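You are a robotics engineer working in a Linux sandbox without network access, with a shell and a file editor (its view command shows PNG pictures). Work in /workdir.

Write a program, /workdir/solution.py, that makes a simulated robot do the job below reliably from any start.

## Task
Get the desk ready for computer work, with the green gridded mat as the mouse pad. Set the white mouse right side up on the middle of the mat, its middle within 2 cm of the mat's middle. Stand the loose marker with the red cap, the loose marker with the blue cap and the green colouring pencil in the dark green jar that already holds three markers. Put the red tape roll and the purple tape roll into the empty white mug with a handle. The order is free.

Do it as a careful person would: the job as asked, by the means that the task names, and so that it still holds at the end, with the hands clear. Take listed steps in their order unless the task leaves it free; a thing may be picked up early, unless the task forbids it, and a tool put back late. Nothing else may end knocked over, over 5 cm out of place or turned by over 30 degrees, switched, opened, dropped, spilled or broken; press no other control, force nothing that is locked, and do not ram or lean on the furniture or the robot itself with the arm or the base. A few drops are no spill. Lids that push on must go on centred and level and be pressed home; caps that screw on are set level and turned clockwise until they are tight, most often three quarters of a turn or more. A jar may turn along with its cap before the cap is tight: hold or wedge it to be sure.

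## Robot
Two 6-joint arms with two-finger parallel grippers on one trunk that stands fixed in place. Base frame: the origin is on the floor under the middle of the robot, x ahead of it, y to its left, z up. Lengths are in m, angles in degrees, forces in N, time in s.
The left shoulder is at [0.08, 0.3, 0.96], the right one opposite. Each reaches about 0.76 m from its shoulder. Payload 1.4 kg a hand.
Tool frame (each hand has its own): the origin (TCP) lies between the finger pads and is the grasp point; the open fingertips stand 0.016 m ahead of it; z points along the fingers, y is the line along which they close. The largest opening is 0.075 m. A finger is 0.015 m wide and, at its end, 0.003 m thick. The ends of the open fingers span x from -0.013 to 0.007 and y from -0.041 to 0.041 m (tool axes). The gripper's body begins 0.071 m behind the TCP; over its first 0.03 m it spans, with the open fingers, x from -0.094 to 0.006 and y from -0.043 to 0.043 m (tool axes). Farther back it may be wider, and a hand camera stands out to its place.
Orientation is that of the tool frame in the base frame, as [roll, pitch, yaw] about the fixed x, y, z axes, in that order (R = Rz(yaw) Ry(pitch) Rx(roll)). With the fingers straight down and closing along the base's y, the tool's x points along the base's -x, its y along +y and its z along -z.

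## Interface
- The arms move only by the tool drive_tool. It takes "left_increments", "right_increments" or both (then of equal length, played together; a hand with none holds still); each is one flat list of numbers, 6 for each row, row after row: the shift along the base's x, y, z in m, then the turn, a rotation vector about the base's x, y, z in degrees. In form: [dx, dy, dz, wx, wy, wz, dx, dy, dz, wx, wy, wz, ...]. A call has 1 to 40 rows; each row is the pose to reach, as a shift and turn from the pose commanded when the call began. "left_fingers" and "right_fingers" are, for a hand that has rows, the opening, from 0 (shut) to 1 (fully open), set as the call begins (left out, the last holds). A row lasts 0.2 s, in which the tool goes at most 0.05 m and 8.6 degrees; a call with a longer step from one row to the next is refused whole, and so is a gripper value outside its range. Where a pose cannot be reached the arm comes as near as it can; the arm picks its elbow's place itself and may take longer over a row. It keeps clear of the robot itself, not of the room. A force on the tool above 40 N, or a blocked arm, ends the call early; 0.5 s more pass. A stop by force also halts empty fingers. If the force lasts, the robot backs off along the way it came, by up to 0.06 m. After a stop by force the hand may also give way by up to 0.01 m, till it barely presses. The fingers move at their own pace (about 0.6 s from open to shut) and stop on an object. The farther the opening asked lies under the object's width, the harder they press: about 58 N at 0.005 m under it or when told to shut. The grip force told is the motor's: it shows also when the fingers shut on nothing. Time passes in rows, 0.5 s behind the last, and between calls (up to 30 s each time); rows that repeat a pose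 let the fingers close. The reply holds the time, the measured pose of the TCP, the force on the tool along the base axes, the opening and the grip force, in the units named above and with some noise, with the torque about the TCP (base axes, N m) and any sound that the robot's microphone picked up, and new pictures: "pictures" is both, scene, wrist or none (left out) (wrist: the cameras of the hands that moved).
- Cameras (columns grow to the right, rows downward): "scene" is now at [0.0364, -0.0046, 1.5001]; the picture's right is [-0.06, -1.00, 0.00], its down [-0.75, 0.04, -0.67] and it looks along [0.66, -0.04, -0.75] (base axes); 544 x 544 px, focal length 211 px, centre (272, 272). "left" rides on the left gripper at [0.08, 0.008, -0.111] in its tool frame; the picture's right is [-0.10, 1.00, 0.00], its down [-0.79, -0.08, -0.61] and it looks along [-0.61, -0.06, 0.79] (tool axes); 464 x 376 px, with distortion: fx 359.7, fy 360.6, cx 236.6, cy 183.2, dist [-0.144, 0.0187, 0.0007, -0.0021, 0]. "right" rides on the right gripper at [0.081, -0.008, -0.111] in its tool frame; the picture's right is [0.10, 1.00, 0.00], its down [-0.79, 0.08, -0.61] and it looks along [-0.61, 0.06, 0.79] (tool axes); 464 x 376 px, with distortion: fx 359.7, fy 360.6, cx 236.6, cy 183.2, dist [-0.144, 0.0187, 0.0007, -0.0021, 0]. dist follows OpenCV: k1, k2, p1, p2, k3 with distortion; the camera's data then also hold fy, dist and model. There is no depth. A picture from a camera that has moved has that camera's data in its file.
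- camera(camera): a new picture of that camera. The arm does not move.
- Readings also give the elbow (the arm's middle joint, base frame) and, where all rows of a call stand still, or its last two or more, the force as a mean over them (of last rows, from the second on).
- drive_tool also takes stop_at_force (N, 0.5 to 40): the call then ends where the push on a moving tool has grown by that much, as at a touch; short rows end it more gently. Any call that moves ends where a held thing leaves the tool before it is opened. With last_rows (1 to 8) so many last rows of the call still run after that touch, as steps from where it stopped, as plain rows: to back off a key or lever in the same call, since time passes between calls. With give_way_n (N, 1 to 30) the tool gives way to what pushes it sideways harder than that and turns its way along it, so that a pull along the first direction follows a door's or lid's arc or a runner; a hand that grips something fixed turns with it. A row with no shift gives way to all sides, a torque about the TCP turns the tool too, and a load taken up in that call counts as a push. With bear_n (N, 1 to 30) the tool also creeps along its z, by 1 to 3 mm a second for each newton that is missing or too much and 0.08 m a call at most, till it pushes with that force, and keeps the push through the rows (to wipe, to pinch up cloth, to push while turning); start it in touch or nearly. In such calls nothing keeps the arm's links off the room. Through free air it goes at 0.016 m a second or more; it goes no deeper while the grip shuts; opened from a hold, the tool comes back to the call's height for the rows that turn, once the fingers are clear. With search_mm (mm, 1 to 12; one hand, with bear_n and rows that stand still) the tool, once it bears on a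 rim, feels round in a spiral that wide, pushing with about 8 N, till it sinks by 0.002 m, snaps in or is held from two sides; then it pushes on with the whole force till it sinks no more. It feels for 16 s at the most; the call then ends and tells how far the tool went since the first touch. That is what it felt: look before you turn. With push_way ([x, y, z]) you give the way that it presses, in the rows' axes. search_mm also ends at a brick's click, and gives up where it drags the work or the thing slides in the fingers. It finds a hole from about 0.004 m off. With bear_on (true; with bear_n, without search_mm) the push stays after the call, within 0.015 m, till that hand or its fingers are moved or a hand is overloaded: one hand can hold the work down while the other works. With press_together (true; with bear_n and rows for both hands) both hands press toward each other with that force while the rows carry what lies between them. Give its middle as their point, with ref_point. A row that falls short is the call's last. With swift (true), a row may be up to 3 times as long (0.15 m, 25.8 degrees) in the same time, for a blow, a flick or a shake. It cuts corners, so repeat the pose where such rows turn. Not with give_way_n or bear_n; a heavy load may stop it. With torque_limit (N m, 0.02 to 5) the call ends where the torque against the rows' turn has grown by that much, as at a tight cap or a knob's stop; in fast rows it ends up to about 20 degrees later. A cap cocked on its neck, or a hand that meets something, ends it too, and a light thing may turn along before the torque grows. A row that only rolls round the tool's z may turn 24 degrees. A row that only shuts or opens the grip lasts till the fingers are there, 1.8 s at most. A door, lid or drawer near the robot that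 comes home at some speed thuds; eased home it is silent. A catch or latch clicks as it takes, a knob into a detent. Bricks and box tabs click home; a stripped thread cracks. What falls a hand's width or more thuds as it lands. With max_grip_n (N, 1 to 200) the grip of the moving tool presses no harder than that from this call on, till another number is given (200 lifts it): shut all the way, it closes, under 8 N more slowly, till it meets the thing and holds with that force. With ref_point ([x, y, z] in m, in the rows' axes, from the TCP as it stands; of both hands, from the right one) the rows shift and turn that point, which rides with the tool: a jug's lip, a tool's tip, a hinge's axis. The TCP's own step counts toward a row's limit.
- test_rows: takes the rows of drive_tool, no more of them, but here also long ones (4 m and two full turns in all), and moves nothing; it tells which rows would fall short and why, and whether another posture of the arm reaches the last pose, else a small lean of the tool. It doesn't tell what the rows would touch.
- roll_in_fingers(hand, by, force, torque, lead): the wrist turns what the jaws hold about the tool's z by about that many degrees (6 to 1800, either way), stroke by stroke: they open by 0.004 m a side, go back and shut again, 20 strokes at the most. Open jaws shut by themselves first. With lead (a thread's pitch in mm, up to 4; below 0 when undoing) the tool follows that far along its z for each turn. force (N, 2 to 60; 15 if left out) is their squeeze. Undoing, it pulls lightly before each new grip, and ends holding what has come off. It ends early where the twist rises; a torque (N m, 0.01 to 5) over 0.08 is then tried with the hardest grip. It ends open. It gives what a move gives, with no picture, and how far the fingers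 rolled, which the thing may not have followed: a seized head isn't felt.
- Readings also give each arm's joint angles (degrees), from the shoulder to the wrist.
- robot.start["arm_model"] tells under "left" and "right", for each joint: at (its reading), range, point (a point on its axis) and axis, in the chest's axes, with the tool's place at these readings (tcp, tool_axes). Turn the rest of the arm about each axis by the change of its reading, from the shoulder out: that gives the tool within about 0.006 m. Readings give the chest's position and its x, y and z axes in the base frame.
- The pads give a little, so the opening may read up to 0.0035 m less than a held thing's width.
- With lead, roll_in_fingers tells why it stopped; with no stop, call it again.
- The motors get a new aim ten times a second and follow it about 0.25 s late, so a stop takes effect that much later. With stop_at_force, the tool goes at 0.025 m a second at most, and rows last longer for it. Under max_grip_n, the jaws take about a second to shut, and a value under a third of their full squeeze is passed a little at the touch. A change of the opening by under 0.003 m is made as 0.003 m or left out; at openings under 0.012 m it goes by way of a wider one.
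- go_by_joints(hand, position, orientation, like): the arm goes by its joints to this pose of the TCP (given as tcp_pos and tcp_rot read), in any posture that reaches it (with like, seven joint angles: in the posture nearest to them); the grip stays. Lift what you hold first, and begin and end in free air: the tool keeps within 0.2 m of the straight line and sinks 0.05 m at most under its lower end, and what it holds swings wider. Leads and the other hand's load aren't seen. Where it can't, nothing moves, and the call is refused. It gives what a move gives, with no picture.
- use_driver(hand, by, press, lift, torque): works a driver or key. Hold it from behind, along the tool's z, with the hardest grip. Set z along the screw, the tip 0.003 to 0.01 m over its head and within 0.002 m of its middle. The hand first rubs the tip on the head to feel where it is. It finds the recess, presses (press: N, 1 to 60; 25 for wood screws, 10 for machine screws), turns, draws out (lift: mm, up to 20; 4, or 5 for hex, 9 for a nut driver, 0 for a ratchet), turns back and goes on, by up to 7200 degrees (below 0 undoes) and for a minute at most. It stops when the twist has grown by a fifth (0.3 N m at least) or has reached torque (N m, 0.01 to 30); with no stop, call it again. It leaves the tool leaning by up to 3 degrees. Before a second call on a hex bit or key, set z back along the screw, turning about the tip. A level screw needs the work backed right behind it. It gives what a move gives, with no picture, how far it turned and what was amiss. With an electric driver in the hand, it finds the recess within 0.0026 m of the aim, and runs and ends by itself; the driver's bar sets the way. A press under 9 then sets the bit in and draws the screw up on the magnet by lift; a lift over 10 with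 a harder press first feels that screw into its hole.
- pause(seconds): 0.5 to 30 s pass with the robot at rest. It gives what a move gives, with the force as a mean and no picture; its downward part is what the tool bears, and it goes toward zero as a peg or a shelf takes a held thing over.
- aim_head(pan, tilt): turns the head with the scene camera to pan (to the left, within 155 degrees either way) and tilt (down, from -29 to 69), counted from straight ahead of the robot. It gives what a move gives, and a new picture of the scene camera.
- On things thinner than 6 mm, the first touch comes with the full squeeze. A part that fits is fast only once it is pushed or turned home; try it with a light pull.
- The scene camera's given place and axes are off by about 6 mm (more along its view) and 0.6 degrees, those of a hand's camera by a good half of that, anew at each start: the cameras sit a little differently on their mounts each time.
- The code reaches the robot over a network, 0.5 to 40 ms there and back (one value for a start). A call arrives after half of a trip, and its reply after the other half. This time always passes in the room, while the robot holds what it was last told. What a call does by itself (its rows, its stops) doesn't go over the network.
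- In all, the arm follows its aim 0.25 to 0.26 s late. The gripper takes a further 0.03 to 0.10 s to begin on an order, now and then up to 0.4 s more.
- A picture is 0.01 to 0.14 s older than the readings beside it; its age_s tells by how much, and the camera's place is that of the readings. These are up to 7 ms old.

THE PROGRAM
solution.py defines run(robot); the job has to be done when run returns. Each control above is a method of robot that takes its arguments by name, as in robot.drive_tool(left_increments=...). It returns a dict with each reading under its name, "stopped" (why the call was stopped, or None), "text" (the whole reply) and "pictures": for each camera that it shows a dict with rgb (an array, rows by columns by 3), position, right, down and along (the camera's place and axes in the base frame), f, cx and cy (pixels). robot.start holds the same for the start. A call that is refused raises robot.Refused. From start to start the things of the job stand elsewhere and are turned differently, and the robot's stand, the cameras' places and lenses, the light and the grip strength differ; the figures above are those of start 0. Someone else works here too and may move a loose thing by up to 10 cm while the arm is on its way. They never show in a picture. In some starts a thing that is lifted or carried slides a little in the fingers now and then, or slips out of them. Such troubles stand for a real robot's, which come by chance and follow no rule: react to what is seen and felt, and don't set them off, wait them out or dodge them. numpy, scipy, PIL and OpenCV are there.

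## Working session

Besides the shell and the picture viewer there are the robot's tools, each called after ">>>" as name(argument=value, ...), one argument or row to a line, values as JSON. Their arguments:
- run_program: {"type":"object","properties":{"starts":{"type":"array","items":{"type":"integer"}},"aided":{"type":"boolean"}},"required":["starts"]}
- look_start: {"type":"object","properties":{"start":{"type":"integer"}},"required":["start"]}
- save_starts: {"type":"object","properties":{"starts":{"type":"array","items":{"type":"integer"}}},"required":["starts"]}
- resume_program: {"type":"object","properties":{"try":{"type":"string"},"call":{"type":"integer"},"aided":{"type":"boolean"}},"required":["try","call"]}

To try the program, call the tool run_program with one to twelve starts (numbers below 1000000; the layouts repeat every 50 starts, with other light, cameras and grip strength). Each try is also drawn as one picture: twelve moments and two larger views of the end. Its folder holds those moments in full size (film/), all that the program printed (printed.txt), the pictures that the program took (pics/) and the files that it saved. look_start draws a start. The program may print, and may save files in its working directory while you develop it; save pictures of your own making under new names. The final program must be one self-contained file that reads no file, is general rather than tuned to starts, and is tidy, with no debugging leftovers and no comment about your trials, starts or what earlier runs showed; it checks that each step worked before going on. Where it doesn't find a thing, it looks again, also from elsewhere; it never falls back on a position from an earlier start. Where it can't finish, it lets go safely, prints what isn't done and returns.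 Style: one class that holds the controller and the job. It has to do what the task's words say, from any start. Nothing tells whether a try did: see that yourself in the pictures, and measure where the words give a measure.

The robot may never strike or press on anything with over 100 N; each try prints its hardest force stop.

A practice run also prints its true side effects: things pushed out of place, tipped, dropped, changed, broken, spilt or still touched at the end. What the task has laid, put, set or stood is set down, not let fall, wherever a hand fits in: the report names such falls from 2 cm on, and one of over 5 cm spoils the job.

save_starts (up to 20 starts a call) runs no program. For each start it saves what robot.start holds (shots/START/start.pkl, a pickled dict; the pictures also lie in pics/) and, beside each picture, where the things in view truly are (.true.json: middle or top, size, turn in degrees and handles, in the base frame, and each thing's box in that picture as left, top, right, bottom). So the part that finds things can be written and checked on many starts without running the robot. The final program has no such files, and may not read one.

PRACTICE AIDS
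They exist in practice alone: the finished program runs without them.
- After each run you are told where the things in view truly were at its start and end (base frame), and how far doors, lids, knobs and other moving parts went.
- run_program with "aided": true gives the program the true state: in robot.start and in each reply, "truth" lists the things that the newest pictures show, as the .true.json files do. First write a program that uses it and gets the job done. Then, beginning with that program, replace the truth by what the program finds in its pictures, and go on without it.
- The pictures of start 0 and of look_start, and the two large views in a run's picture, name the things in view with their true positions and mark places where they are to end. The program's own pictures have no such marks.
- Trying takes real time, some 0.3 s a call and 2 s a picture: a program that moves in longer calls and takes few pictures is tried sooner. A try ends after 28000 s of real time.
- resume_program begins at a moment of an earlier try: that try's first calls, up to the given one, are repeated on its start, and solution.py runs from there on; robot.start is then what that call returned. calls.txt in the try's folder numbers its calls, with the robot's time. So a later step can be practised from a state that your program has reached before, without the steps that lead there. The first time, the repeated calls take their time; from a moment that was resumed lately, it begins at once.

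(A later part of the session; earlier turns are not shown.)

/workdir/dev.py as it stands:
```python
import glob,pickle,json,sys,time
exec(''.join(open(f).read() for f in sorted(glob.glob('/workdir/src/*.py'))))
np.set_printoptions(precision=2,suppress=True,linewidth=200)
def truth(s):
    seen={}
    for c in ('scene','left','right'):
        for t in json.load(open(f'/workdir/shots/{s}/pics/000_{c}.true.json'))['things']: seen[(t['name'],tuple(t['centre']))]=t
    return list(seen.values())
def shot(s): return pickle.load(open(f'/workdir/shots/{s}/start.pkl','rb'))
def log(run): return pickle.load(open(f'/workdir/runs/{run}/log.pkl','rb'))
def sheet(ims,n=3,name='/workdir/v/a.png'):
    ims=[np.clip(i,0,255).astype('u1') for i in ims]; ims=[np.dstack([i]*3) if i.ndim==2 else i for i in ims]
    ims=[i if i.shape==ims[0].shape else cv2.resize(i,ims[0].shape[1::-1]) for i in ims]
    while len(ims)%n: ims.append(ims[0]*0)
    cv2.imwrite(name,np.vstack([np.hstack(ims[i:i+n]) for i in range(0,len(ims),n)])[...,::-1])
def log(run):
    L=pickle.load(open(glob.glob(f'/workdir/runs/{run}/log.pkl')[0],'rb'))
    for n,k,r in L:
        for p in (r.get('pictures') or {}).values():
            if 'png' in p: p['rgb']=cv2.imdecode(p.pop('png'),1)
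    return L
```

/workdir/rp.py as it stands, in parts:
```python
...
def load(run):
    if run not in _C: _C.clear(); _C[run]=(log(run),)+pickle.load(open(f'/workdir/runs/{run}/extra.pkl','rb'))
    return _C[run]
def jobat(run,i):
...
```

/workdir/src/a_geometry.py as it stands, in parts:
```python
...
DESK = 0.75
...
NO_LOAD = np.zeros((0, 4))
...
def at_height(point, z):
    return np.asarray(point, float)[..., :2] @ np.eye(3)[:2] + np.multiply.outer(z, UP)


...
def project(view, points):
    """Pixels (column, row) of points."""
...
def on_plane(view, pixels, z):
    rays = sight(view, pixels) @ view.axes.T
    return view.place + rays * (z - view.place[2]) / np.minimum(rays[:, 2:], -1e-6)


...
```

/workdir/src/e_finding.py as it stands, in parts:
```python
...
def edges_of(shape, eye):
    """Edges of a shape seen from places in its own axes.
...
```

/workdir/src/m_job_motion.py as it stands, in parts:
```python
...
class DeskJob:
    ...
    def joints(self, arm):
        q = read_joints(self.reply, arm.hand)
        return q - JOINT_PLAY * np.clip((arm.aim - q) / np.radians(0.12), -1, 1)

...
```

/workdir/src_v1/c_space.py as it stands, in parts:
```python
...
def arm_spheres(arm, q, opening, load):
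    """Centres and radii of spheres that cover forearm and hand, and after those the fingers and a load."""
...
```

```bash
cd /workdir; cut -c1-200 runs/008_start9/dbg.txt; echo; grep -v "survey\|lower\|grip\|within" runs/008_start21/dbg.txt | cut -c1-200
```

```text
[11] mat [276 330] 134.9 [-0.    -0.002  0.003  0.001  0.001  0.011]
[11] survey t= 18.5
[12] desk [[288, -271, 664, 207], [294, 207, 419, 607], [510, 315, 664, 615]] 44.9
[12]    desk white mug 0.77 [467 255] 0 err [0 0 0]
[12]    desk rk green jar 0.85 [323 513] 0 err [3 0 0]
[12]    desk candle 0.66 [140 404] 0 
[12]    desk ed tape roll 1.13 [297 224] 0 err [ 0 -2 -2]
[12]    desk le tape roll 0.20 [313 498] 0 err [  49 -139    0]
[12]    desk  the red cap 1.14 [263 170] 127 err [-1  0  0]
[12]    desk the blue cap 1.21 [394 144] 136 err [ 0 -1  0]
[12]    desk green pencil 1.30 [419 171] 129 err [-5  4  0]
[12]    desk white mouse 0.90 [501 414] 148 err [ 327 -114    0]
[19]   reply: None ["left hand out of reach, approached as far as the arm can: row 13 (row 13: the arm would meet the robot's body; short by 0.004 m and 2.0 degrees)"]
[19] TROUBLE the left arm does not get through ['tidy', 'calibrate', '<genexpr>', 'calibrate_arm', 'move']
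[20] end t= 46.9

[11] mat [477  39] 90.0 [-0.004 -0.005  0.007  0.006  0.004 -0.008]
[12] desk [[341, -271, 713, 295], [371, 295, 496, 695], [527, 319, 713, 619]] -0.5
[12]    desk white mug 0.79 [ 561 -150] 0 err [ 1 -1  0]
[12]    desk rk green jar 0.86 [666  90] 0 err [2 0 0]
[12]    desk candle 0.63 [661 -50] 0 
[12]    desk ed tape roll 1.32 [419 -50] 0 err [-1  0 -2]
[12]    desk le tape roll 1.15 [623 268] 0 err [-3 -1  0]
[12]    desk  the red cap 1.36 [ 364 -173] 102 err [-3  0  0]
[12]    desk the blue cap 1.26 [ 427 -181] 91 err [-3 -1  0]
[12]    desk green pencil 1.21 [ 476 -200] 73 err [0 7 0]
[12]    desk white mouse 1.28 [508 220] 5 err [-2 -1  0]
[30] fit left 8 [ 0.2  0.4 -0.   1.7  0.8 -0.6] hand [ 0.5  0.  -4.8] resid [0.7 0.6 0.2 0.6 0.7 1.1 0.5 0.9]
[48] fit right 8 [-0.3  0.3 -0.2  3.4 -1.3 -1.2] hand [ 0.4  0.2 -1.9] resid [1.6 0.4 0.6 1.3 1.4 0.6 0.4 0.5]
[50]    near rk green jar 0.63 shift [-5 -3  0] 0.0deg err [-3 -3  0]
[53]    near white mug 0.72 shift [-4  0  0] 0.0deg err [-3 -1  0]
[55]  plan red tape roll right cost 6.8 relay None 4s z [ 0.34  0.06 -0.94]
[57]    near ed tape roll 1.13 shift [-3 -2  0] 0.0deg err [-4 -2  0]
[69]    near ed tape roll 0.76 shift [-1  2  3] 1.1deg err [-4  2  3]
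[69]    near white mug 0.84 shift [ 0 -1  0] 0.0deg err [-3 -2  0]
[73]   lined up cost 8.0 [ 564 -145  811] [ 0.24 -0.19 -0.95] hold [  2 -16  12] err [0 0 0]
[86]  plan purple tape roll left cost 4.2 relay right 2s z [ 0.34  0.   -0.94]
[88]    near le tape roll 0.90 shift [2 1 0] 0.0deg err [-1  0  0]
[109]  plan purple tape roll right cost 1.0 relay None 1s z [ 0.34  0.06 -0.94]
[111]    near le tape roll 1.20 shift [-4  0  0] 0.0deg err [-4 -1  0]
[122]    near le tape roll 0.86 shift [-2  3  4] 1.4deg err [-4  2  5]
[122]    near white mug 0.82 shift [0 0 0] 0.0deg err [-3 -2  0]
[124]   lined up cost 2.0 [ 564 -146  811] [ 0.24 -0.19 -0.95] hold [  2 -17   9] err [-1  0 -1]
[137]  plan marker with the red cap right cost 0.1 relay None 0s z [ 0.02 -0.09 -1.  ]
[139]    near  the red cap 1.17 shift [-2  2  0] 0.8deg err [-5  2  0]
[153]    near  the red cap 0.50 shift [-2 -1 -1] 1.2deg err [-5 -3  2]
[153]    near rk green jar 0.77 shift [ 0 -2  0] 0.0deg err [-3 -5  0]
[155]   lined up cost 0.0 [636  69 877] [ 0.84  0.54 -0.07] hold [54  0 15] err [-1  0 -1]
[171]  plan marker with the blue cap right cost 0.1 relay None 0s z [ 0.   -0.09 -1.  ]
[173]    near the blue cap 1.28 shift [-1  1  0] 1.2deg err [-4 -1  0]
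[179]   reply: stopped in row 3 (right hand): the held thing left the tool; the commanded pose is now the measured one ['stopped in row 3 (right hand): the held thing left the tool; the commanded pose
[179] TROUBLE a straight move could not be finished ['put_away', 'pick', 'slide']
[182]    desk the blue cap 1.24 [ 423 -175] 87 err [-2  0  0]
[182]  plan marker with the blue cap right cost 0.1 relay None 0s z [-0.   -0.09 -1.  ]
[184]    near the blue cap 1.17 shift [-3  1  0] 0.9deg err [-5  1  0]
[190]   reply: stopped in row 3 (right hand): the held thing left the tool; the commanded pose is now the measured one ['stopped in row 3 (right hand): the held thing left the tool; the commanded pose
[190] TROUBLE a straight move could not be finished ['put_away', 'pick', 'slide']
[193]    desk the blue cap 1.23 [ 415 -155] 85 err [-2  1 -1]
[193]  plan marker with the blue cap right cost 0.1 relay None 0s z [-0.01 -0.09 -1.  ]
[195]    near the blue cap 1.06 shift [-3  3  0] 1.2deg err [-5  4 -1]
[208]    near the blue cap 0.51 shift [-2 -1 -1] 0.5deg err [-5 -1  5]
[208]    near rk green jar 0.67 shift [-1  3  0] 0.0deg err [-4 -1  0]
[212]   lined up cost 0.0 [635  73 876] [ 0.84  0.54 -0.08] hold [53  0 15] err [-1  2  0]
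[228]  plan green pencil right cost 8.4 relay right 1s z [ 0.  0. -1.]
[230]    near green pencil 1.00 shift [-2 -7  0] 0.3deg err [-1  0  0]
[230]  plan green pencil right cost 10.6 relay right 1s z [-0.08 -0.07 -0.99]
[232]    near green pencil 0.92 shift [-2  1  0] 0.5deg err [-3  1  0]
[252]  plan green pencil left cost 0.0 relay None 0s z [ 0.08  0.04 -1.  ]
[254]    near green pencil 0.85 shift [-1 -2  0] 0.2deg err [-10  -7   0]
[269]    near green pencil 1.20 shift [-1  0  3] 0.3deg err [-6 -2  9]
[269]    near rk green jar 0.67 shift [0 3 0] 0.0deg err [-4  2  0]
[271]   lined up cost 0.0 [628 103 895] [ 0.94 -0.33 -0.09] hold [62  0 17] err [-1 -1  0]
[286]  plan white mouse left cost 0.0 relay None 0s z [ 0.26  0.02 -0.97]
[288]    near white mouse 0.80 shift [3 0 0] 2.7deg err [ 1 -1  0]
[307]    near white mouse 1.29 shift [ 1 -2  0] 3.4deg err [-2 -2  0]
[309]    desk ed tape roll 0.12 [337  74] 0 
[309]    desk le tape roll 0.02 [ 339 -274] 0 
[309]    desk  the red cap 0.32 [334 145] -100 err [-311   46  -77]
[309]    desk the blue cap 0.11 [ 248 -114] -29 err [-403 -196  -68]
[309]    desk green pencil 0.01 [575 -98] 41 err [ -76 -180  -70]
[309] end t= 537.6
```

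```bash
cd /workdir && cat > e8.py <<'E'
from rp import *
run,i=sys.argv[1],int(sys.argv[2]); L,V,S=load(run); j,v,a=jobat(run,i); nxt=min(k for k in V if k>i); j2,_,_=jobat(run,nxt)
z=4; c=project(v,at_height(j2.mat,DESK)); M=np.array([[z,0,700-z*c[0]],[0,z,330-z*c[1]]]); im=cv2.warpAffine(v.rgb,M,(1400,600),flags=cv2.INTER_CUBIC).clip(0,255).astype('u1')
f=lambda P:np.round(project(v,P)*z+M[:,2]).astype(np.int32)
for b in [j2.desk]+j2.furniture[2:]:
    cv2.polylines(im,[f(at_height(b.place+at_height(np.array([[1,1],[1,-1],[-1,-1],[-1,1]])*b.half,0)@b.axes.T,DESK))],True,(255,0,255),1)
for t in j2.standing+j2.loose:
    if t.place is not None:
        for p in f(edges_of(t.shape,((v.place-t.place)@t.axes)[None])[0][0]@t.axes.T+t.place): cv2.circle(im,tuple(p.tolist()),1,(255,255,0),-1)
sheet([im],1)
E
python3 e8.py 008_start9 12; sed -n '/^\[171\]/,/^\[212\]/p' runs/008_start21/dbg.txt | grep grip; grep -h fit runs/008_*/dbg.txt
```

```text
[177]   grip 0.000 -> 0.0123 [ 426 -126  768] [-0.1, -1.2, 3.3]
[180]   grip 0.025 -> 0.0251 [ 428 -126  827] [-0.1, -1.0, -0.4]
[188]   grip 0.000 -> 0.0123 [ 424 -120  769] [0.2, 0.0, 2.5]
[191]   grip 0.025 -> 0.0251 [ 422 -117  827] [-0.4, 0.4, 0.3]
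[200]   grip 0.000 -> 0.0123 [416 -99 768] [-2.5, -1.3, 2.7]
[30] fit left 8 [ 0.  -0.3  0.2  0.5 -0.3  0.6] hand [ 0.3 -0.3 -3.8] resid [1.  0.4 0.5 1.  0.4 0.7 0.5 0.3]
[48] fit right 8 [ 0.2 -0.5 -0.  -1.3  0.7 -1.4] hand [ 1.  -0.4 -4.4] resid [1.4 0.7 1.4 0.8 0.7 0.7 0.9 2.1]
[30] fit left 8 [ 0.2  0.4 -0.   1.7  0.8 -0.6] hand [ 0.5  0.  -4.8] resid [0.7 0.6 0.2 0.6 0.7 1.1 0.5 0.9]
[48] fit right 8 [-0.3  0.3 -0.2  3.4 -1.3 -1.2] hand [ 0.4  0.2 -1.9] resid [1.6 0.4 0.6 1.3 1.4 0.6 0.4 0.5]
[30] fit left 8 [ 0.4 -0.9  0.5  2.9  2.3  0.4] hand [-0.1  0.2 -3.3] resid [21.6  1.8  1.5  0.4  0.6  0.9  1.   1.9]
[48] fit right 8 [-0.2  0.3 -0.1  0.2 -1.1  3.7] hand [ 0.9 -0.1 -4.7] resid [ 0.9  0.3 20.5  0.6  0.8  0.3  2.1  1.2]
```

View /workdir/v/a.png

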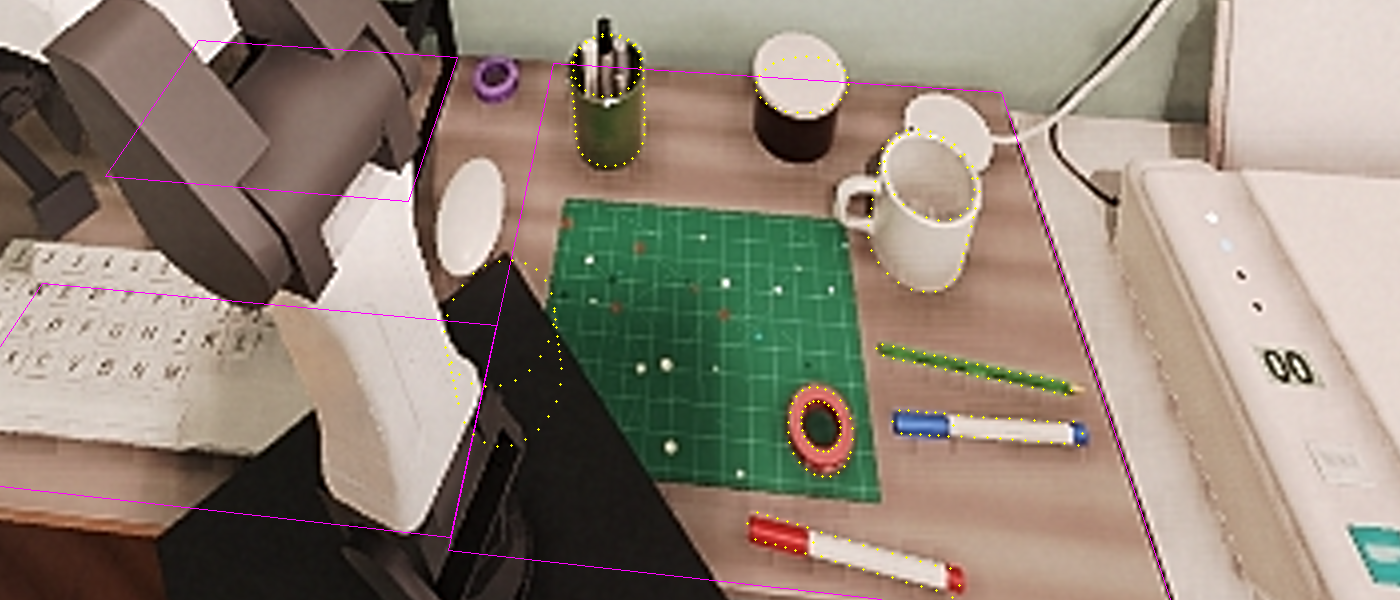

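```bash
cd /workdir && cat > e9.py <<'E'
from rp import *
ims=[]
for run,i in (('008_start9',6),('008_start9',12),('008_start5',6)):
    j,v,a=jobat(run,i); im=cv2.resize(v.rgb,None,fx=1.3,fy=1.3).clip(0,255).astype('u1')
    for a in j.arms:
        q=j.joints(a); c,r=arm_spheres(a,q,.075,NO_LOAD); el=c[4]
        extra=np.array([a.base+s*(el-a.base) for s in(0,.33,.67)]+[a.base*[x,y,1]+[0,0,dz] for x,y,dz in((1,1,-.06),(1,.7,-.06),(1,.4,-.06))])
        for k,(p,rr) in enumerate(zip(np.r_[c[:17],extra],np.r_[r[:17],[.05]*6])):
            d=(p-v.place)@v.axes[:,2]
            if d>.1: cv2.circle(im,tuple((project(v,p)*1.3).astype(int).tolist()),int(1.3*rr/d*v.focus[0]),(255,255,0) if k<17 else (0,255,255),1)
    print(np.degrees(q),np.degrees(j.arms[0].limits).T)
    ims.append(im)
sheet(ims,3)
E
python3 e9.py; python3 - <<'E'
from rp import *
L,V,S=load('008_start9')
for i in (18,19): print(L[i][2]['text'][:900]); print(np.array(L[i][1]['left_increments']).reshape(-1,6).shape)
E
```

```text
[-35.27   0.83  94.3   71.1   89.96  -0.05] [[-148.  -88.    2.  -88.    2. -118.]
 [ 173.  118.  175.   88.  178.  118.]]
[-35.27   0.83  94.2   71.1   89.96  -0.05] [[-148.  -88.    2.  -88.    2. -118.]
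 [ 173.  118.  175.   88.  178.  118.]]
[-35.07   0.13  94.5   70.5   90.46   0.28] [[-148.  -88.    2.  -88.    2. -118.]
 [ 173.  118.  175.   88.  178.  118.]]
time_s: 39.2
left_tcp_pos: [0.3139, 0.2754, 0.909]
left_tcp_rot: [-153.5, -32.9, 72.3]
left_wrist_force: [-3.3, 1.0, -0.1]
left_mean force: [-3.36, 1.3, 0.31]
left_moment: [0.05, -0.03, -0.07]
left_grip_width: 0.0749
left_grip_force: 0.1
left_joint angles: [28.9, 29.5, 0.0, 102.4, 83.3, 113.0, -63.5]
left_elbow: [0.191, 0.2272, 1.1899]
right_tcp_pos: [0.2958, -0.4667, 1.0186]
right_tcp_rot: [179.9, 13.9, 144.8]
right_wrist_force: [-2.1, 1.0, -2.1]
right_mean force: [-1.54, 1.39, -1.27]
right_moment: [-0.02, -0.01, -0.05]
right_grip_width: 0.0749
right_grip_force: 0.1
right_joint angles: [-35.3, 0.9, 0.0, 94.0, 71.1, 89.9, -0.1]
right_elbow: [0.08, -0.314, 1.2239]
left joints allow a turn about the tool's z of: [50.0, -190.0]
chest position: [0.0001, 0.0001, 0.96]
chest axes: [[1.0, 0.0, 0.0], [0.0, 1.0, 0.0], [0.0, 0.0, 1.0]]
head pan, tilt: [49.8, 25.9]
(1, 6)
time_s: 42.5
left_tcp_pos: [0.1243, 0.3803, 0.9229]
left_tcp_rot: [-153.4, -20.4, 167.4]
left_wrist_force: [2.2, 1.5, -0.7]
left_moment: [0.05, -0.03, -0.01]
left_grip_width: 0.0749
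left_grip_force: 0.0
left_joint angles: [-37.7, 2.7, 0.0, 128.1, 82.1, 87.4, -46.2]
left_elbow: [0.0859, 0.3199, 1.2238]
left hand out of reach, approached as far as the arm can: row 13 (row 13: the arm would meet the robot's body; short by 0.004 m and 2.0 degrees)
right_tcp_pos: [0.2958, -0.4667, 1.0187]
right_tcp_rot: [179.9, 13.9, 144.8]
right_wrist_force: [-1.2, 1.6, -1.4]
right_moment: [-0.06, 0.03, -0.03]
right_grip_width: 0.0749
right_grip_force: 0.1
right_joint angles: [-35.3, 0.9, 0.0, 94.0, 71.1, 89.9, -0.1]
right_elbow: [0.08, -0.314, 1.2239]
left joints allow a turn about the tool's z of: [0.0, -110.0]
chest position: [0.0001, 0.0001, 0.96]
chest axes: [[1.0, 0.0, 0.0], [0.0, 1.0, 0.0], [0.0, 0.0,
(29, 6)
```

View /workdir/v/a.png

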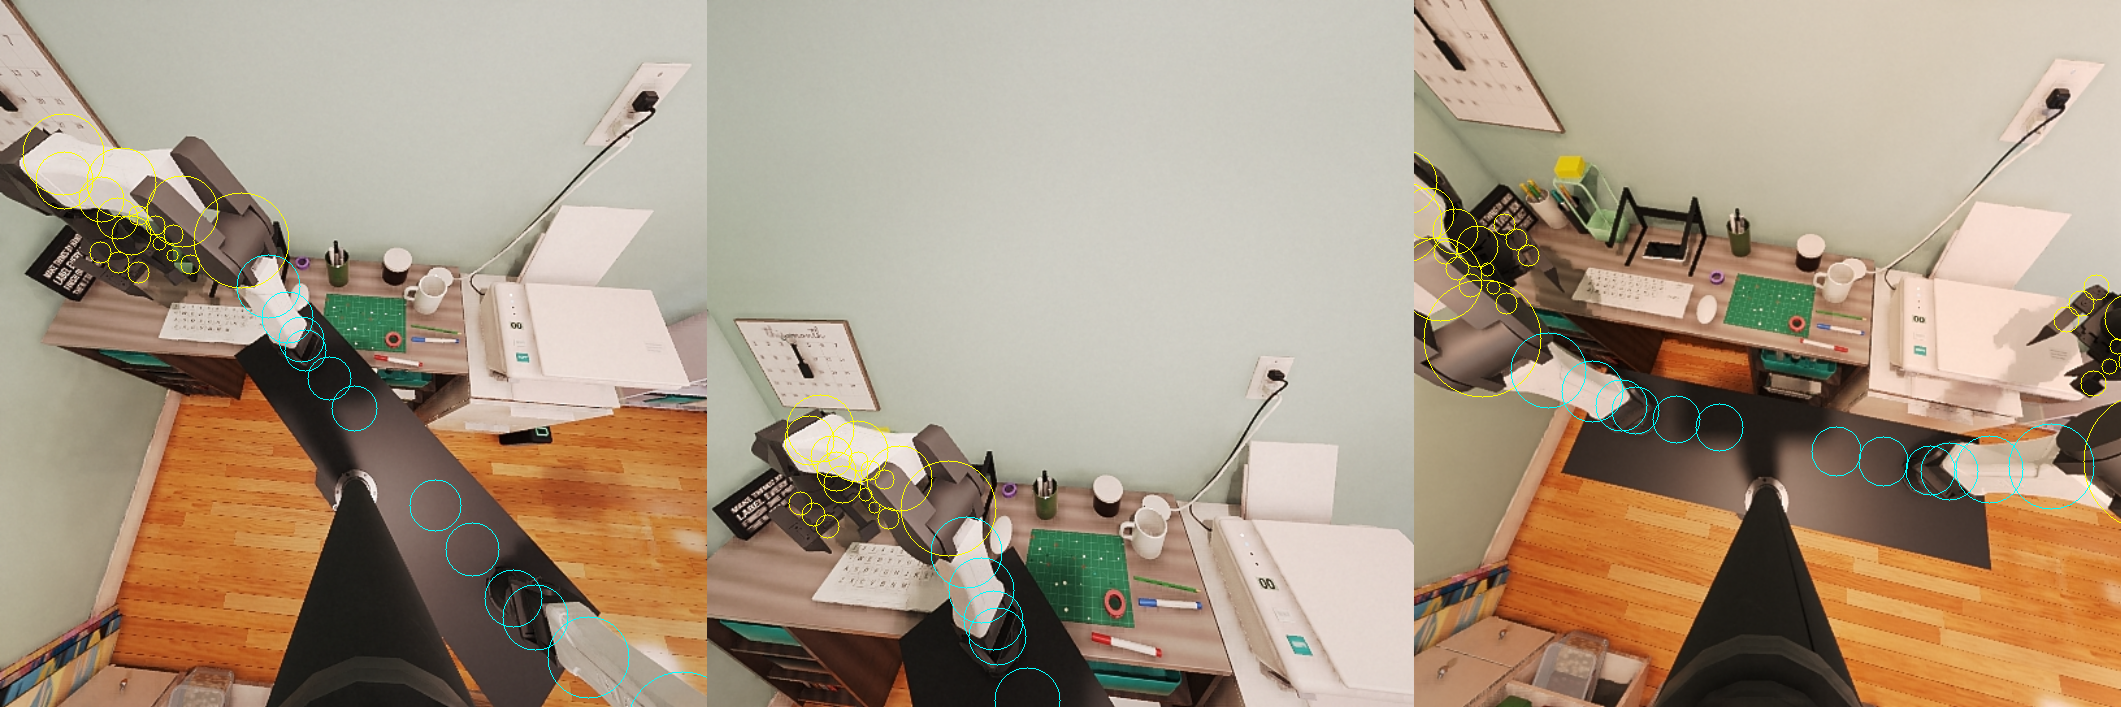

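```bash
cd /workdir && python3 - <<'E'
from rp import *
j,v,a=jobat('008_start5',6)
print(on_plane(v,np.array([[1563-1414,472],[1990-1414,568],[1983-1414,440]])/1.3,.893))
j,v,a=jobat('008_start9',6)
print(on_plane(v,np.array([[236,357],[598,612],[316,468]])/1.3,.893))
j,v,a=jobat('008_start9',12)
print(on_plane(v,np.array([[1014-707,546],[902-707,622]])/1.3,.893))
m=shot(0)['arm_model']['left']; print(m['point'][:2])
E
for s in 5 12; do grep -v "survey\|grip\|desk \|fit" runs/008_start$s/dbg.txt | cut -c1-150 | sed 's/marker with the//; s/ shift//'; echo; done
```

```text
[[-0.08  0.4   0.89]
 [-0.08 -0.4   0.89]
 [ 0.14 -0.41  0.89]]
[[-0.08  0.4   0.89]
 [ 0.16 -0.41  0.89]
 [-0.08  0.08  0.89]]
[[ 0.16  0.41  0.89]
 [-0.06  0.43  0.89]]
[[0.06, 0.3, -0.0409], [0.08, 0.3001, 0.0]]
[11] mat [477  90] 90.0 [ 0.002 -0.004 -0.007  0.01  -0.001 -0.001]
[50]    near rk green jar 0.48 [-2 -1  0] 0.0deg err [-3  0  0]
[53]    near white mug 0.54 [-4  1  0] 0.0deg err [-3  2  0]
[55]  plan red tape roll right cost 7.1 relay None 5s z [ 0.34  0.06 -0.94]
[57]    near ed tape roll 1.04 [-3  1  0] 0.0deg err [-6  1  0]
[68]    near ed tape roll 0.81 [0 0 2] 0.6deg err [-4 -2  2]
[68]    near white mug 0.61 [-1 -3  0] 0.0deg err [-4  0  0]
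[69]   lined up cost 8.2 [ 563 -105  811] [ 0.21  0.23 -0.95] hold [ 1 17 12] err [ 1  0 -1]
[77]   lower left [ 2 -1  5] [-3.4, -2.5, 2.0]
[80]    within red tape roll 1.36
[82]  plan purple tape roll left cost 4.0 relay right 2s z [ 0.34  0.06 -0.94]
[84]    near le tape roll 0.86 [0 0 0] 0.0deg err [-3  0  0]
[100]   lower left [0 0 1] [-0.1, 1.7, 2.4]
[105]  plan purple tape roll right cost 1.0 relay None 1s z [ 0.34  0.06 -0.94]
[107]    near le tape roll 1.05 [-4  1  0] 0.0deg err [-5  1  0]
[121]    near le tape roll 0.82 [-1 -2  3] 0.7deg err [-4 -3  4]
[121]    near white mug 0.64 [0 1 0] 0.0deg err [-4  0  0]
[125]   lined up cost 2.0 [ 564 -104  811] [ 0.21  0.23 -0.95] hold [ 2 16 10] err [ 0  0 -2]
[133]   lower left [ 1 -2  6] [-0.5, -0.5, 2.2]
[136]    within purple tape roll 3.71
[138]  plan  red cap left cost 3.7 relay left 1s z [-0.01 -0.09 -1.  ]
[140]    near  the red cap 1.11 [-1 -8  0] 0.9deg err [ -2 -11   0]
[140]  plan  red cap left cost 3.7 relay left 1s z [ 0.05 -0.09 -0.99]
[142]    near  the red cap 1.10 [-1 -1  0] 0.6deg err [ -3 -12   0]
[157]   lower left [2 0 1] [-2.3, 2.2, 2.5]
[162]  plan  red cap left cost 0.1 relay None 0s z [-0.08  0.04 -1.  ]
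[164]    near  the red cap 1.10 [ 2 -3  0] 0.0deg err [ 2 -4  0]
[174]    near  the red cap 1.11 [-1  0 -6] 1.0deg err [-5 -1  0]
[174]    near rk green jar 0.66 [-2  0  0] 0.0deg err [-5 -1  0]
[178]   lined up cost 0.0 [642 236 885] [ 0.99 -0.11 -0.07] hold [62  0 17] err [ 0  1 -1]
[186]   lower left [ 2 -2 19] [-3.2, 1.5, 2.6]
[189]    within  red cap 3.69
[192]  plan  blue cap left cost 5.4 relay left 1s z [ 0.   -0.34 -0.94]
[194]    near the blue cap 0.97 [ 2 -1  0] 0.7deg err [-1 -2  0]
[208]   lower left [ 1 -1  1] [-1.3, 0.5, 1.9]
[213]  plan  blue cap left cost 0.1 relay None 0s z [-0.08  0.04 -1.  ]
[215]    near the blue cap 1.11 [ 4 -3  0] 0.6deg err [ 1 -3  0]
[230]    near the blue cap 0.91 [ 0  0 -8] 0.5deg err [-4 -1 -5]
[230]    near rk green jar 0.66 [ 0 -2  0] 0.0deg err [-5 -2  0]
[232]   lined up cost 0.0 [643 234 884] [ 0.99 -0.11 -0.1 ] hold [60  0 19] err [ 0 -1  1]
[240]   lower left [ 2 -1 19] [-1.8, 0.8, 3.5]
[243]    within  blue cap 1.07
[246]  plan green pencil left cost 16.4 relay left 0s z [ 0.09 -0.42 -0.9 ]
[248]    near green pencil 0.89 [  1 -11   0] 1.1deg err [-1 -4  0]
[248]  plan green pencil left cost 18.1 relay left 0s z [ 0.15 -0.42 -0.9 ]
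[250]    near green pencil 0.93 [-2  0  0] 0.3deg err [-3 -3  0]
[267]   lower left [0 0 2] [-2.2, -0.1, 1.7]
[272]  plan green pencil left cost 0.0 relay None 0s z [-0.07  0.04 -1.  ]
[274]    near green pencil 0.86 [ 1 -2  0] 0.8deg err [-8  2  0]
[288]    near green pencil 1.11 [-4  0 -4] 0.2deg err [ -8   1 -10]
[288]    near rk green jar 0.55 [-2  3  0] 0.0deg err [-6  0  0]
[290]   lined up cost 0.0 [639 237 901] [ 0.99 -0.11 -0.08] hold [69  0 18] err [ 0  1 -1]
[300]   lower left [ 0 -1  2] [-2.4, 0.0, 2.7]
[303]    within green pencil 3.40
[306]  plan white mouse left cost 0.0 relay None 0s z [ 0.26  0.02 -0.97]
[308]    near white mouse 0.82 [ 2 -2  0] 1.8deg err [-1 -1  0]
[322]   lower left [1 0 3] [-3.8, 1.7, 1.3]
[326]    near white mouse 1.17 [0 0 0] 1.0deg err [-2 -1  0]
[328] end t= 563.5

[11] mat [477  89] 90.0 [ 0.002 -0.001 -0.006 -0.01   0.002  0.014]
[50]    near rk green jar 0.56 [-2  1  0] 0.0deg err [-2  0  0]
[53]    near white mug 0.49 [-4  1  0] 0.0deg err [-3  2  0]
[55]    still candle 0.50
[55]  plan red tape roll right cost 8.2 relay None 6s z [ 0.37  0.21 -0.91]
[57]    near ed tape roll 0.95 [-2  0  0] 0.0deg err [-4 -2  0]
[69]    near ed tape roll 0.95 [0 0 1] 0.4deg err [-4 -1  1]
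[69]    near white mug 0.50 [-1 -3  0] 0.0deg err [-4 -1  0]
[73]   lined up cost 7.7 [ 568 -108  814] [ 0.24  0.2  -0.95] hold [ 0 17 14] err [ 0  0 -2]
[81]   lower left [ 3 -1  3] [-6.6, -4.6, 1.9]
[84]    within red tape roll 2.30
[86]    still candle 0.50
[86]  plan purple tape roll left cost 4.5 relay right 1s z [ 0.34  0.06 -0.94]
[88]    near le tape roll 0.86 [1 0 0] 0.0deg err [-3 -1  0]
[102]   lower left [ 1 -1  1] [-0.5, 0.0, 2.5]
[107]    still candle 0.50
[107]  plan purple tape roll right cost 1.5 relay None 1s z [ 0.34  0.06 -0.94]
[109]    near le tape roll 0.95 [-3  1  0] 0.0deg err [-5  0  0]
[120]    near le tape roll 0.86 [ 1  0 -1] 0.6deg err [-5  0  1]
[120]    near white mug 0.64 [1 1 0] 0.0deg err [-5  0  0]
[124]   lined up cost 0.9 [561 -93 812] [ 0.37 -0.07 -0.93] hold [  0 -17  17] err [ 0  0 -1]
[132]   lower left [-2  1 -2] [-5.5, -2.7, -0.2]
[135]    within purple tape roll 4.11
[137]  plan  red cap left cost 5.1 relay left 1s z [ 0.05 -0.26 -0.96]
[139]    near  the red cap 1.17 [-2 -1  0] 1.4deg err [-4 -4  0]
[157]   lower left [0 0 3] [-0.4, -0.5, 3.2]
[162]    still candle 0.50
[162]  plan  red cap left cost 0.2 relay None 0s z [ 0.  0. -1.]
[164]    near  the red cap 1.10 [-1 -3  0] 1.2deg err [ 0 -5  0]
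[175]    near  the red cap 0.88 [ 0  0 -4] 0.6deg err [-5 -2  3]
[175]    near rk green jar 0.69 [-2 -2  0] 0.0deg err [-4 -2  0]
[177]   lined up cost 0.0 [635 232 878] [ 0.99 -0.12  0.01] hold [56  0 13] err [-1  0 -1]
[187]   lower left [ 2 -1  5] [-3.2, 0.0, 3.3]
[190]    within  red cap 7.36
[193]  plan  blue cap right cost 33.6 relay left 0s z [ 0.31  0.32 -0.9 ]
[195]    near the blue cap 0.65 [1 3 0] 0.9deg err [-1  4  0]
[209]   lower left [-1  0  1] [0.9, 0.8, 1.8]
[214]  plan  blue cap left cost 3.6 relay left 1s z [ 0.06 -0.06 -1.  ]
[216]    near the blue cap 1.21 [-1 -3  0] 0.8deg err [ 0 -5  0]
[232]   lower left [1 0 3] [2.4, -0.8, 3.2]
[237]  plan  blue cap left cost 0.2 relay None 0s z [-0.08  0.04 -1.  ]
[239]    near the blue cap 1.15 [ 0 -4  0] 0.6deg err [-3 -4  0]
[249]    near the blue cap 0.81 [-2  0 -2] 0.8deg err [-7 -2  1]
[249]    near rk green jar 0.69 [-1  7  0] 0.0deg err [-5  5  0]
[251]   lined up cost 0.0 [636 238 878] [ 0.99 -0.11 -0.07] hold [55  0 16] err [ 0  1 -1]
[261]   lower left [2 0 4] [1.0, 0.6, 4.1]
[264]    within  blue cap 5.38
[267]  plan green pencil left cost 6.0 relay left 0s z [ 0.01 -0.42 -0.91]
[269]    near green pencil 0.74 [-3 -6  0] 0.3deg err [-7  1  0]
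[283]   lower left [ 1 -1  2] [-1.1, 1.4, 4.1]
[288]  plan green pencil left cost 0.1 relay None 0s z [ 0.  0. -1.]
[290]    near green pencil 0.83 [-2  0  0] 0.6deg err [-10   2   0]
[305]    near green pencil 1.03 [-2  0  0] 1.1deg err [-7 -3 -6]
[305]    near rk green jar 0.59 [-1 -2  0] 0.0deg err [-6  3  0]
[309]   lined up cost 0.0 [630 237 896] [ 0.99 -0.11  0.02] hold [65  0 13] err [ 0 -1  0]
[319]   lower left [0 0 0] [0.9, 0.3, 2.2]
[322]    within green pencil 2.73
[325]  plan white mouse left cost 0.0 relay None 0s z [ 0.26  0.03 -0.97]
[327]    near white mouse 0.91 [0 0 0] 2.2deg err [-2  0  0]
[345]   lower left [-1  0  1] [-1.2, 1.0, 3.6]
[349]    near white mouse 1.24 [0 1 0] 1.0deg err [-2 -2  0]
[351] end t= 595.1
```

```bash
cd /workdir && ls && wc -l src/*.py && cat build.sh
```

```text
D.pkl
V.pkl
__pycache__
an2.py
an3.py
an4.py
an5.py
an6.py
an7.py
an8.py
an9.py
build.sh
cs.py
cs2.py
cs3.py
dev.py
e1.py
e2.py
e3.py
e4.py
e5.py
e6.py
e7.py
e8.py
e9.py
ed.py
empty.py
harness.py
kin.py
mkstate.py
mont.py
p1.py
p2.py
p3.py
p4.py
p5.py
pics
reach.py
rp.py
runs
sag.pkl
sag.py
sag2.py
sag3.py
shots
solution.py
src
src_v1
start0
state_blob.py
t1.py
t2.py
tab.py
tab2.py
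tab3.py
tworld.py
v
v1.py
v2.py
v3.py
vis.py
x1.py
x2.py
x3.py
  249 src/a_geometry.py
  180 src/b_calibration.py
  109 src/c_space.py
  240 src/d_grasps.py
  206 src/e_finding.py
  154 src/m_job_motion.py
   71 src/n_job_calibration.py
  107 src/o_job_looking.py
  267 src/p_job_handling.py
 1583 total
#!/bin/bash
cd /workdir; if [ -n "$1" ]; then cat src/*.py harness.py "$@" > solution.py; else cat src/*.py > solution.py; fi; python3 -m py_compile solution.py
```

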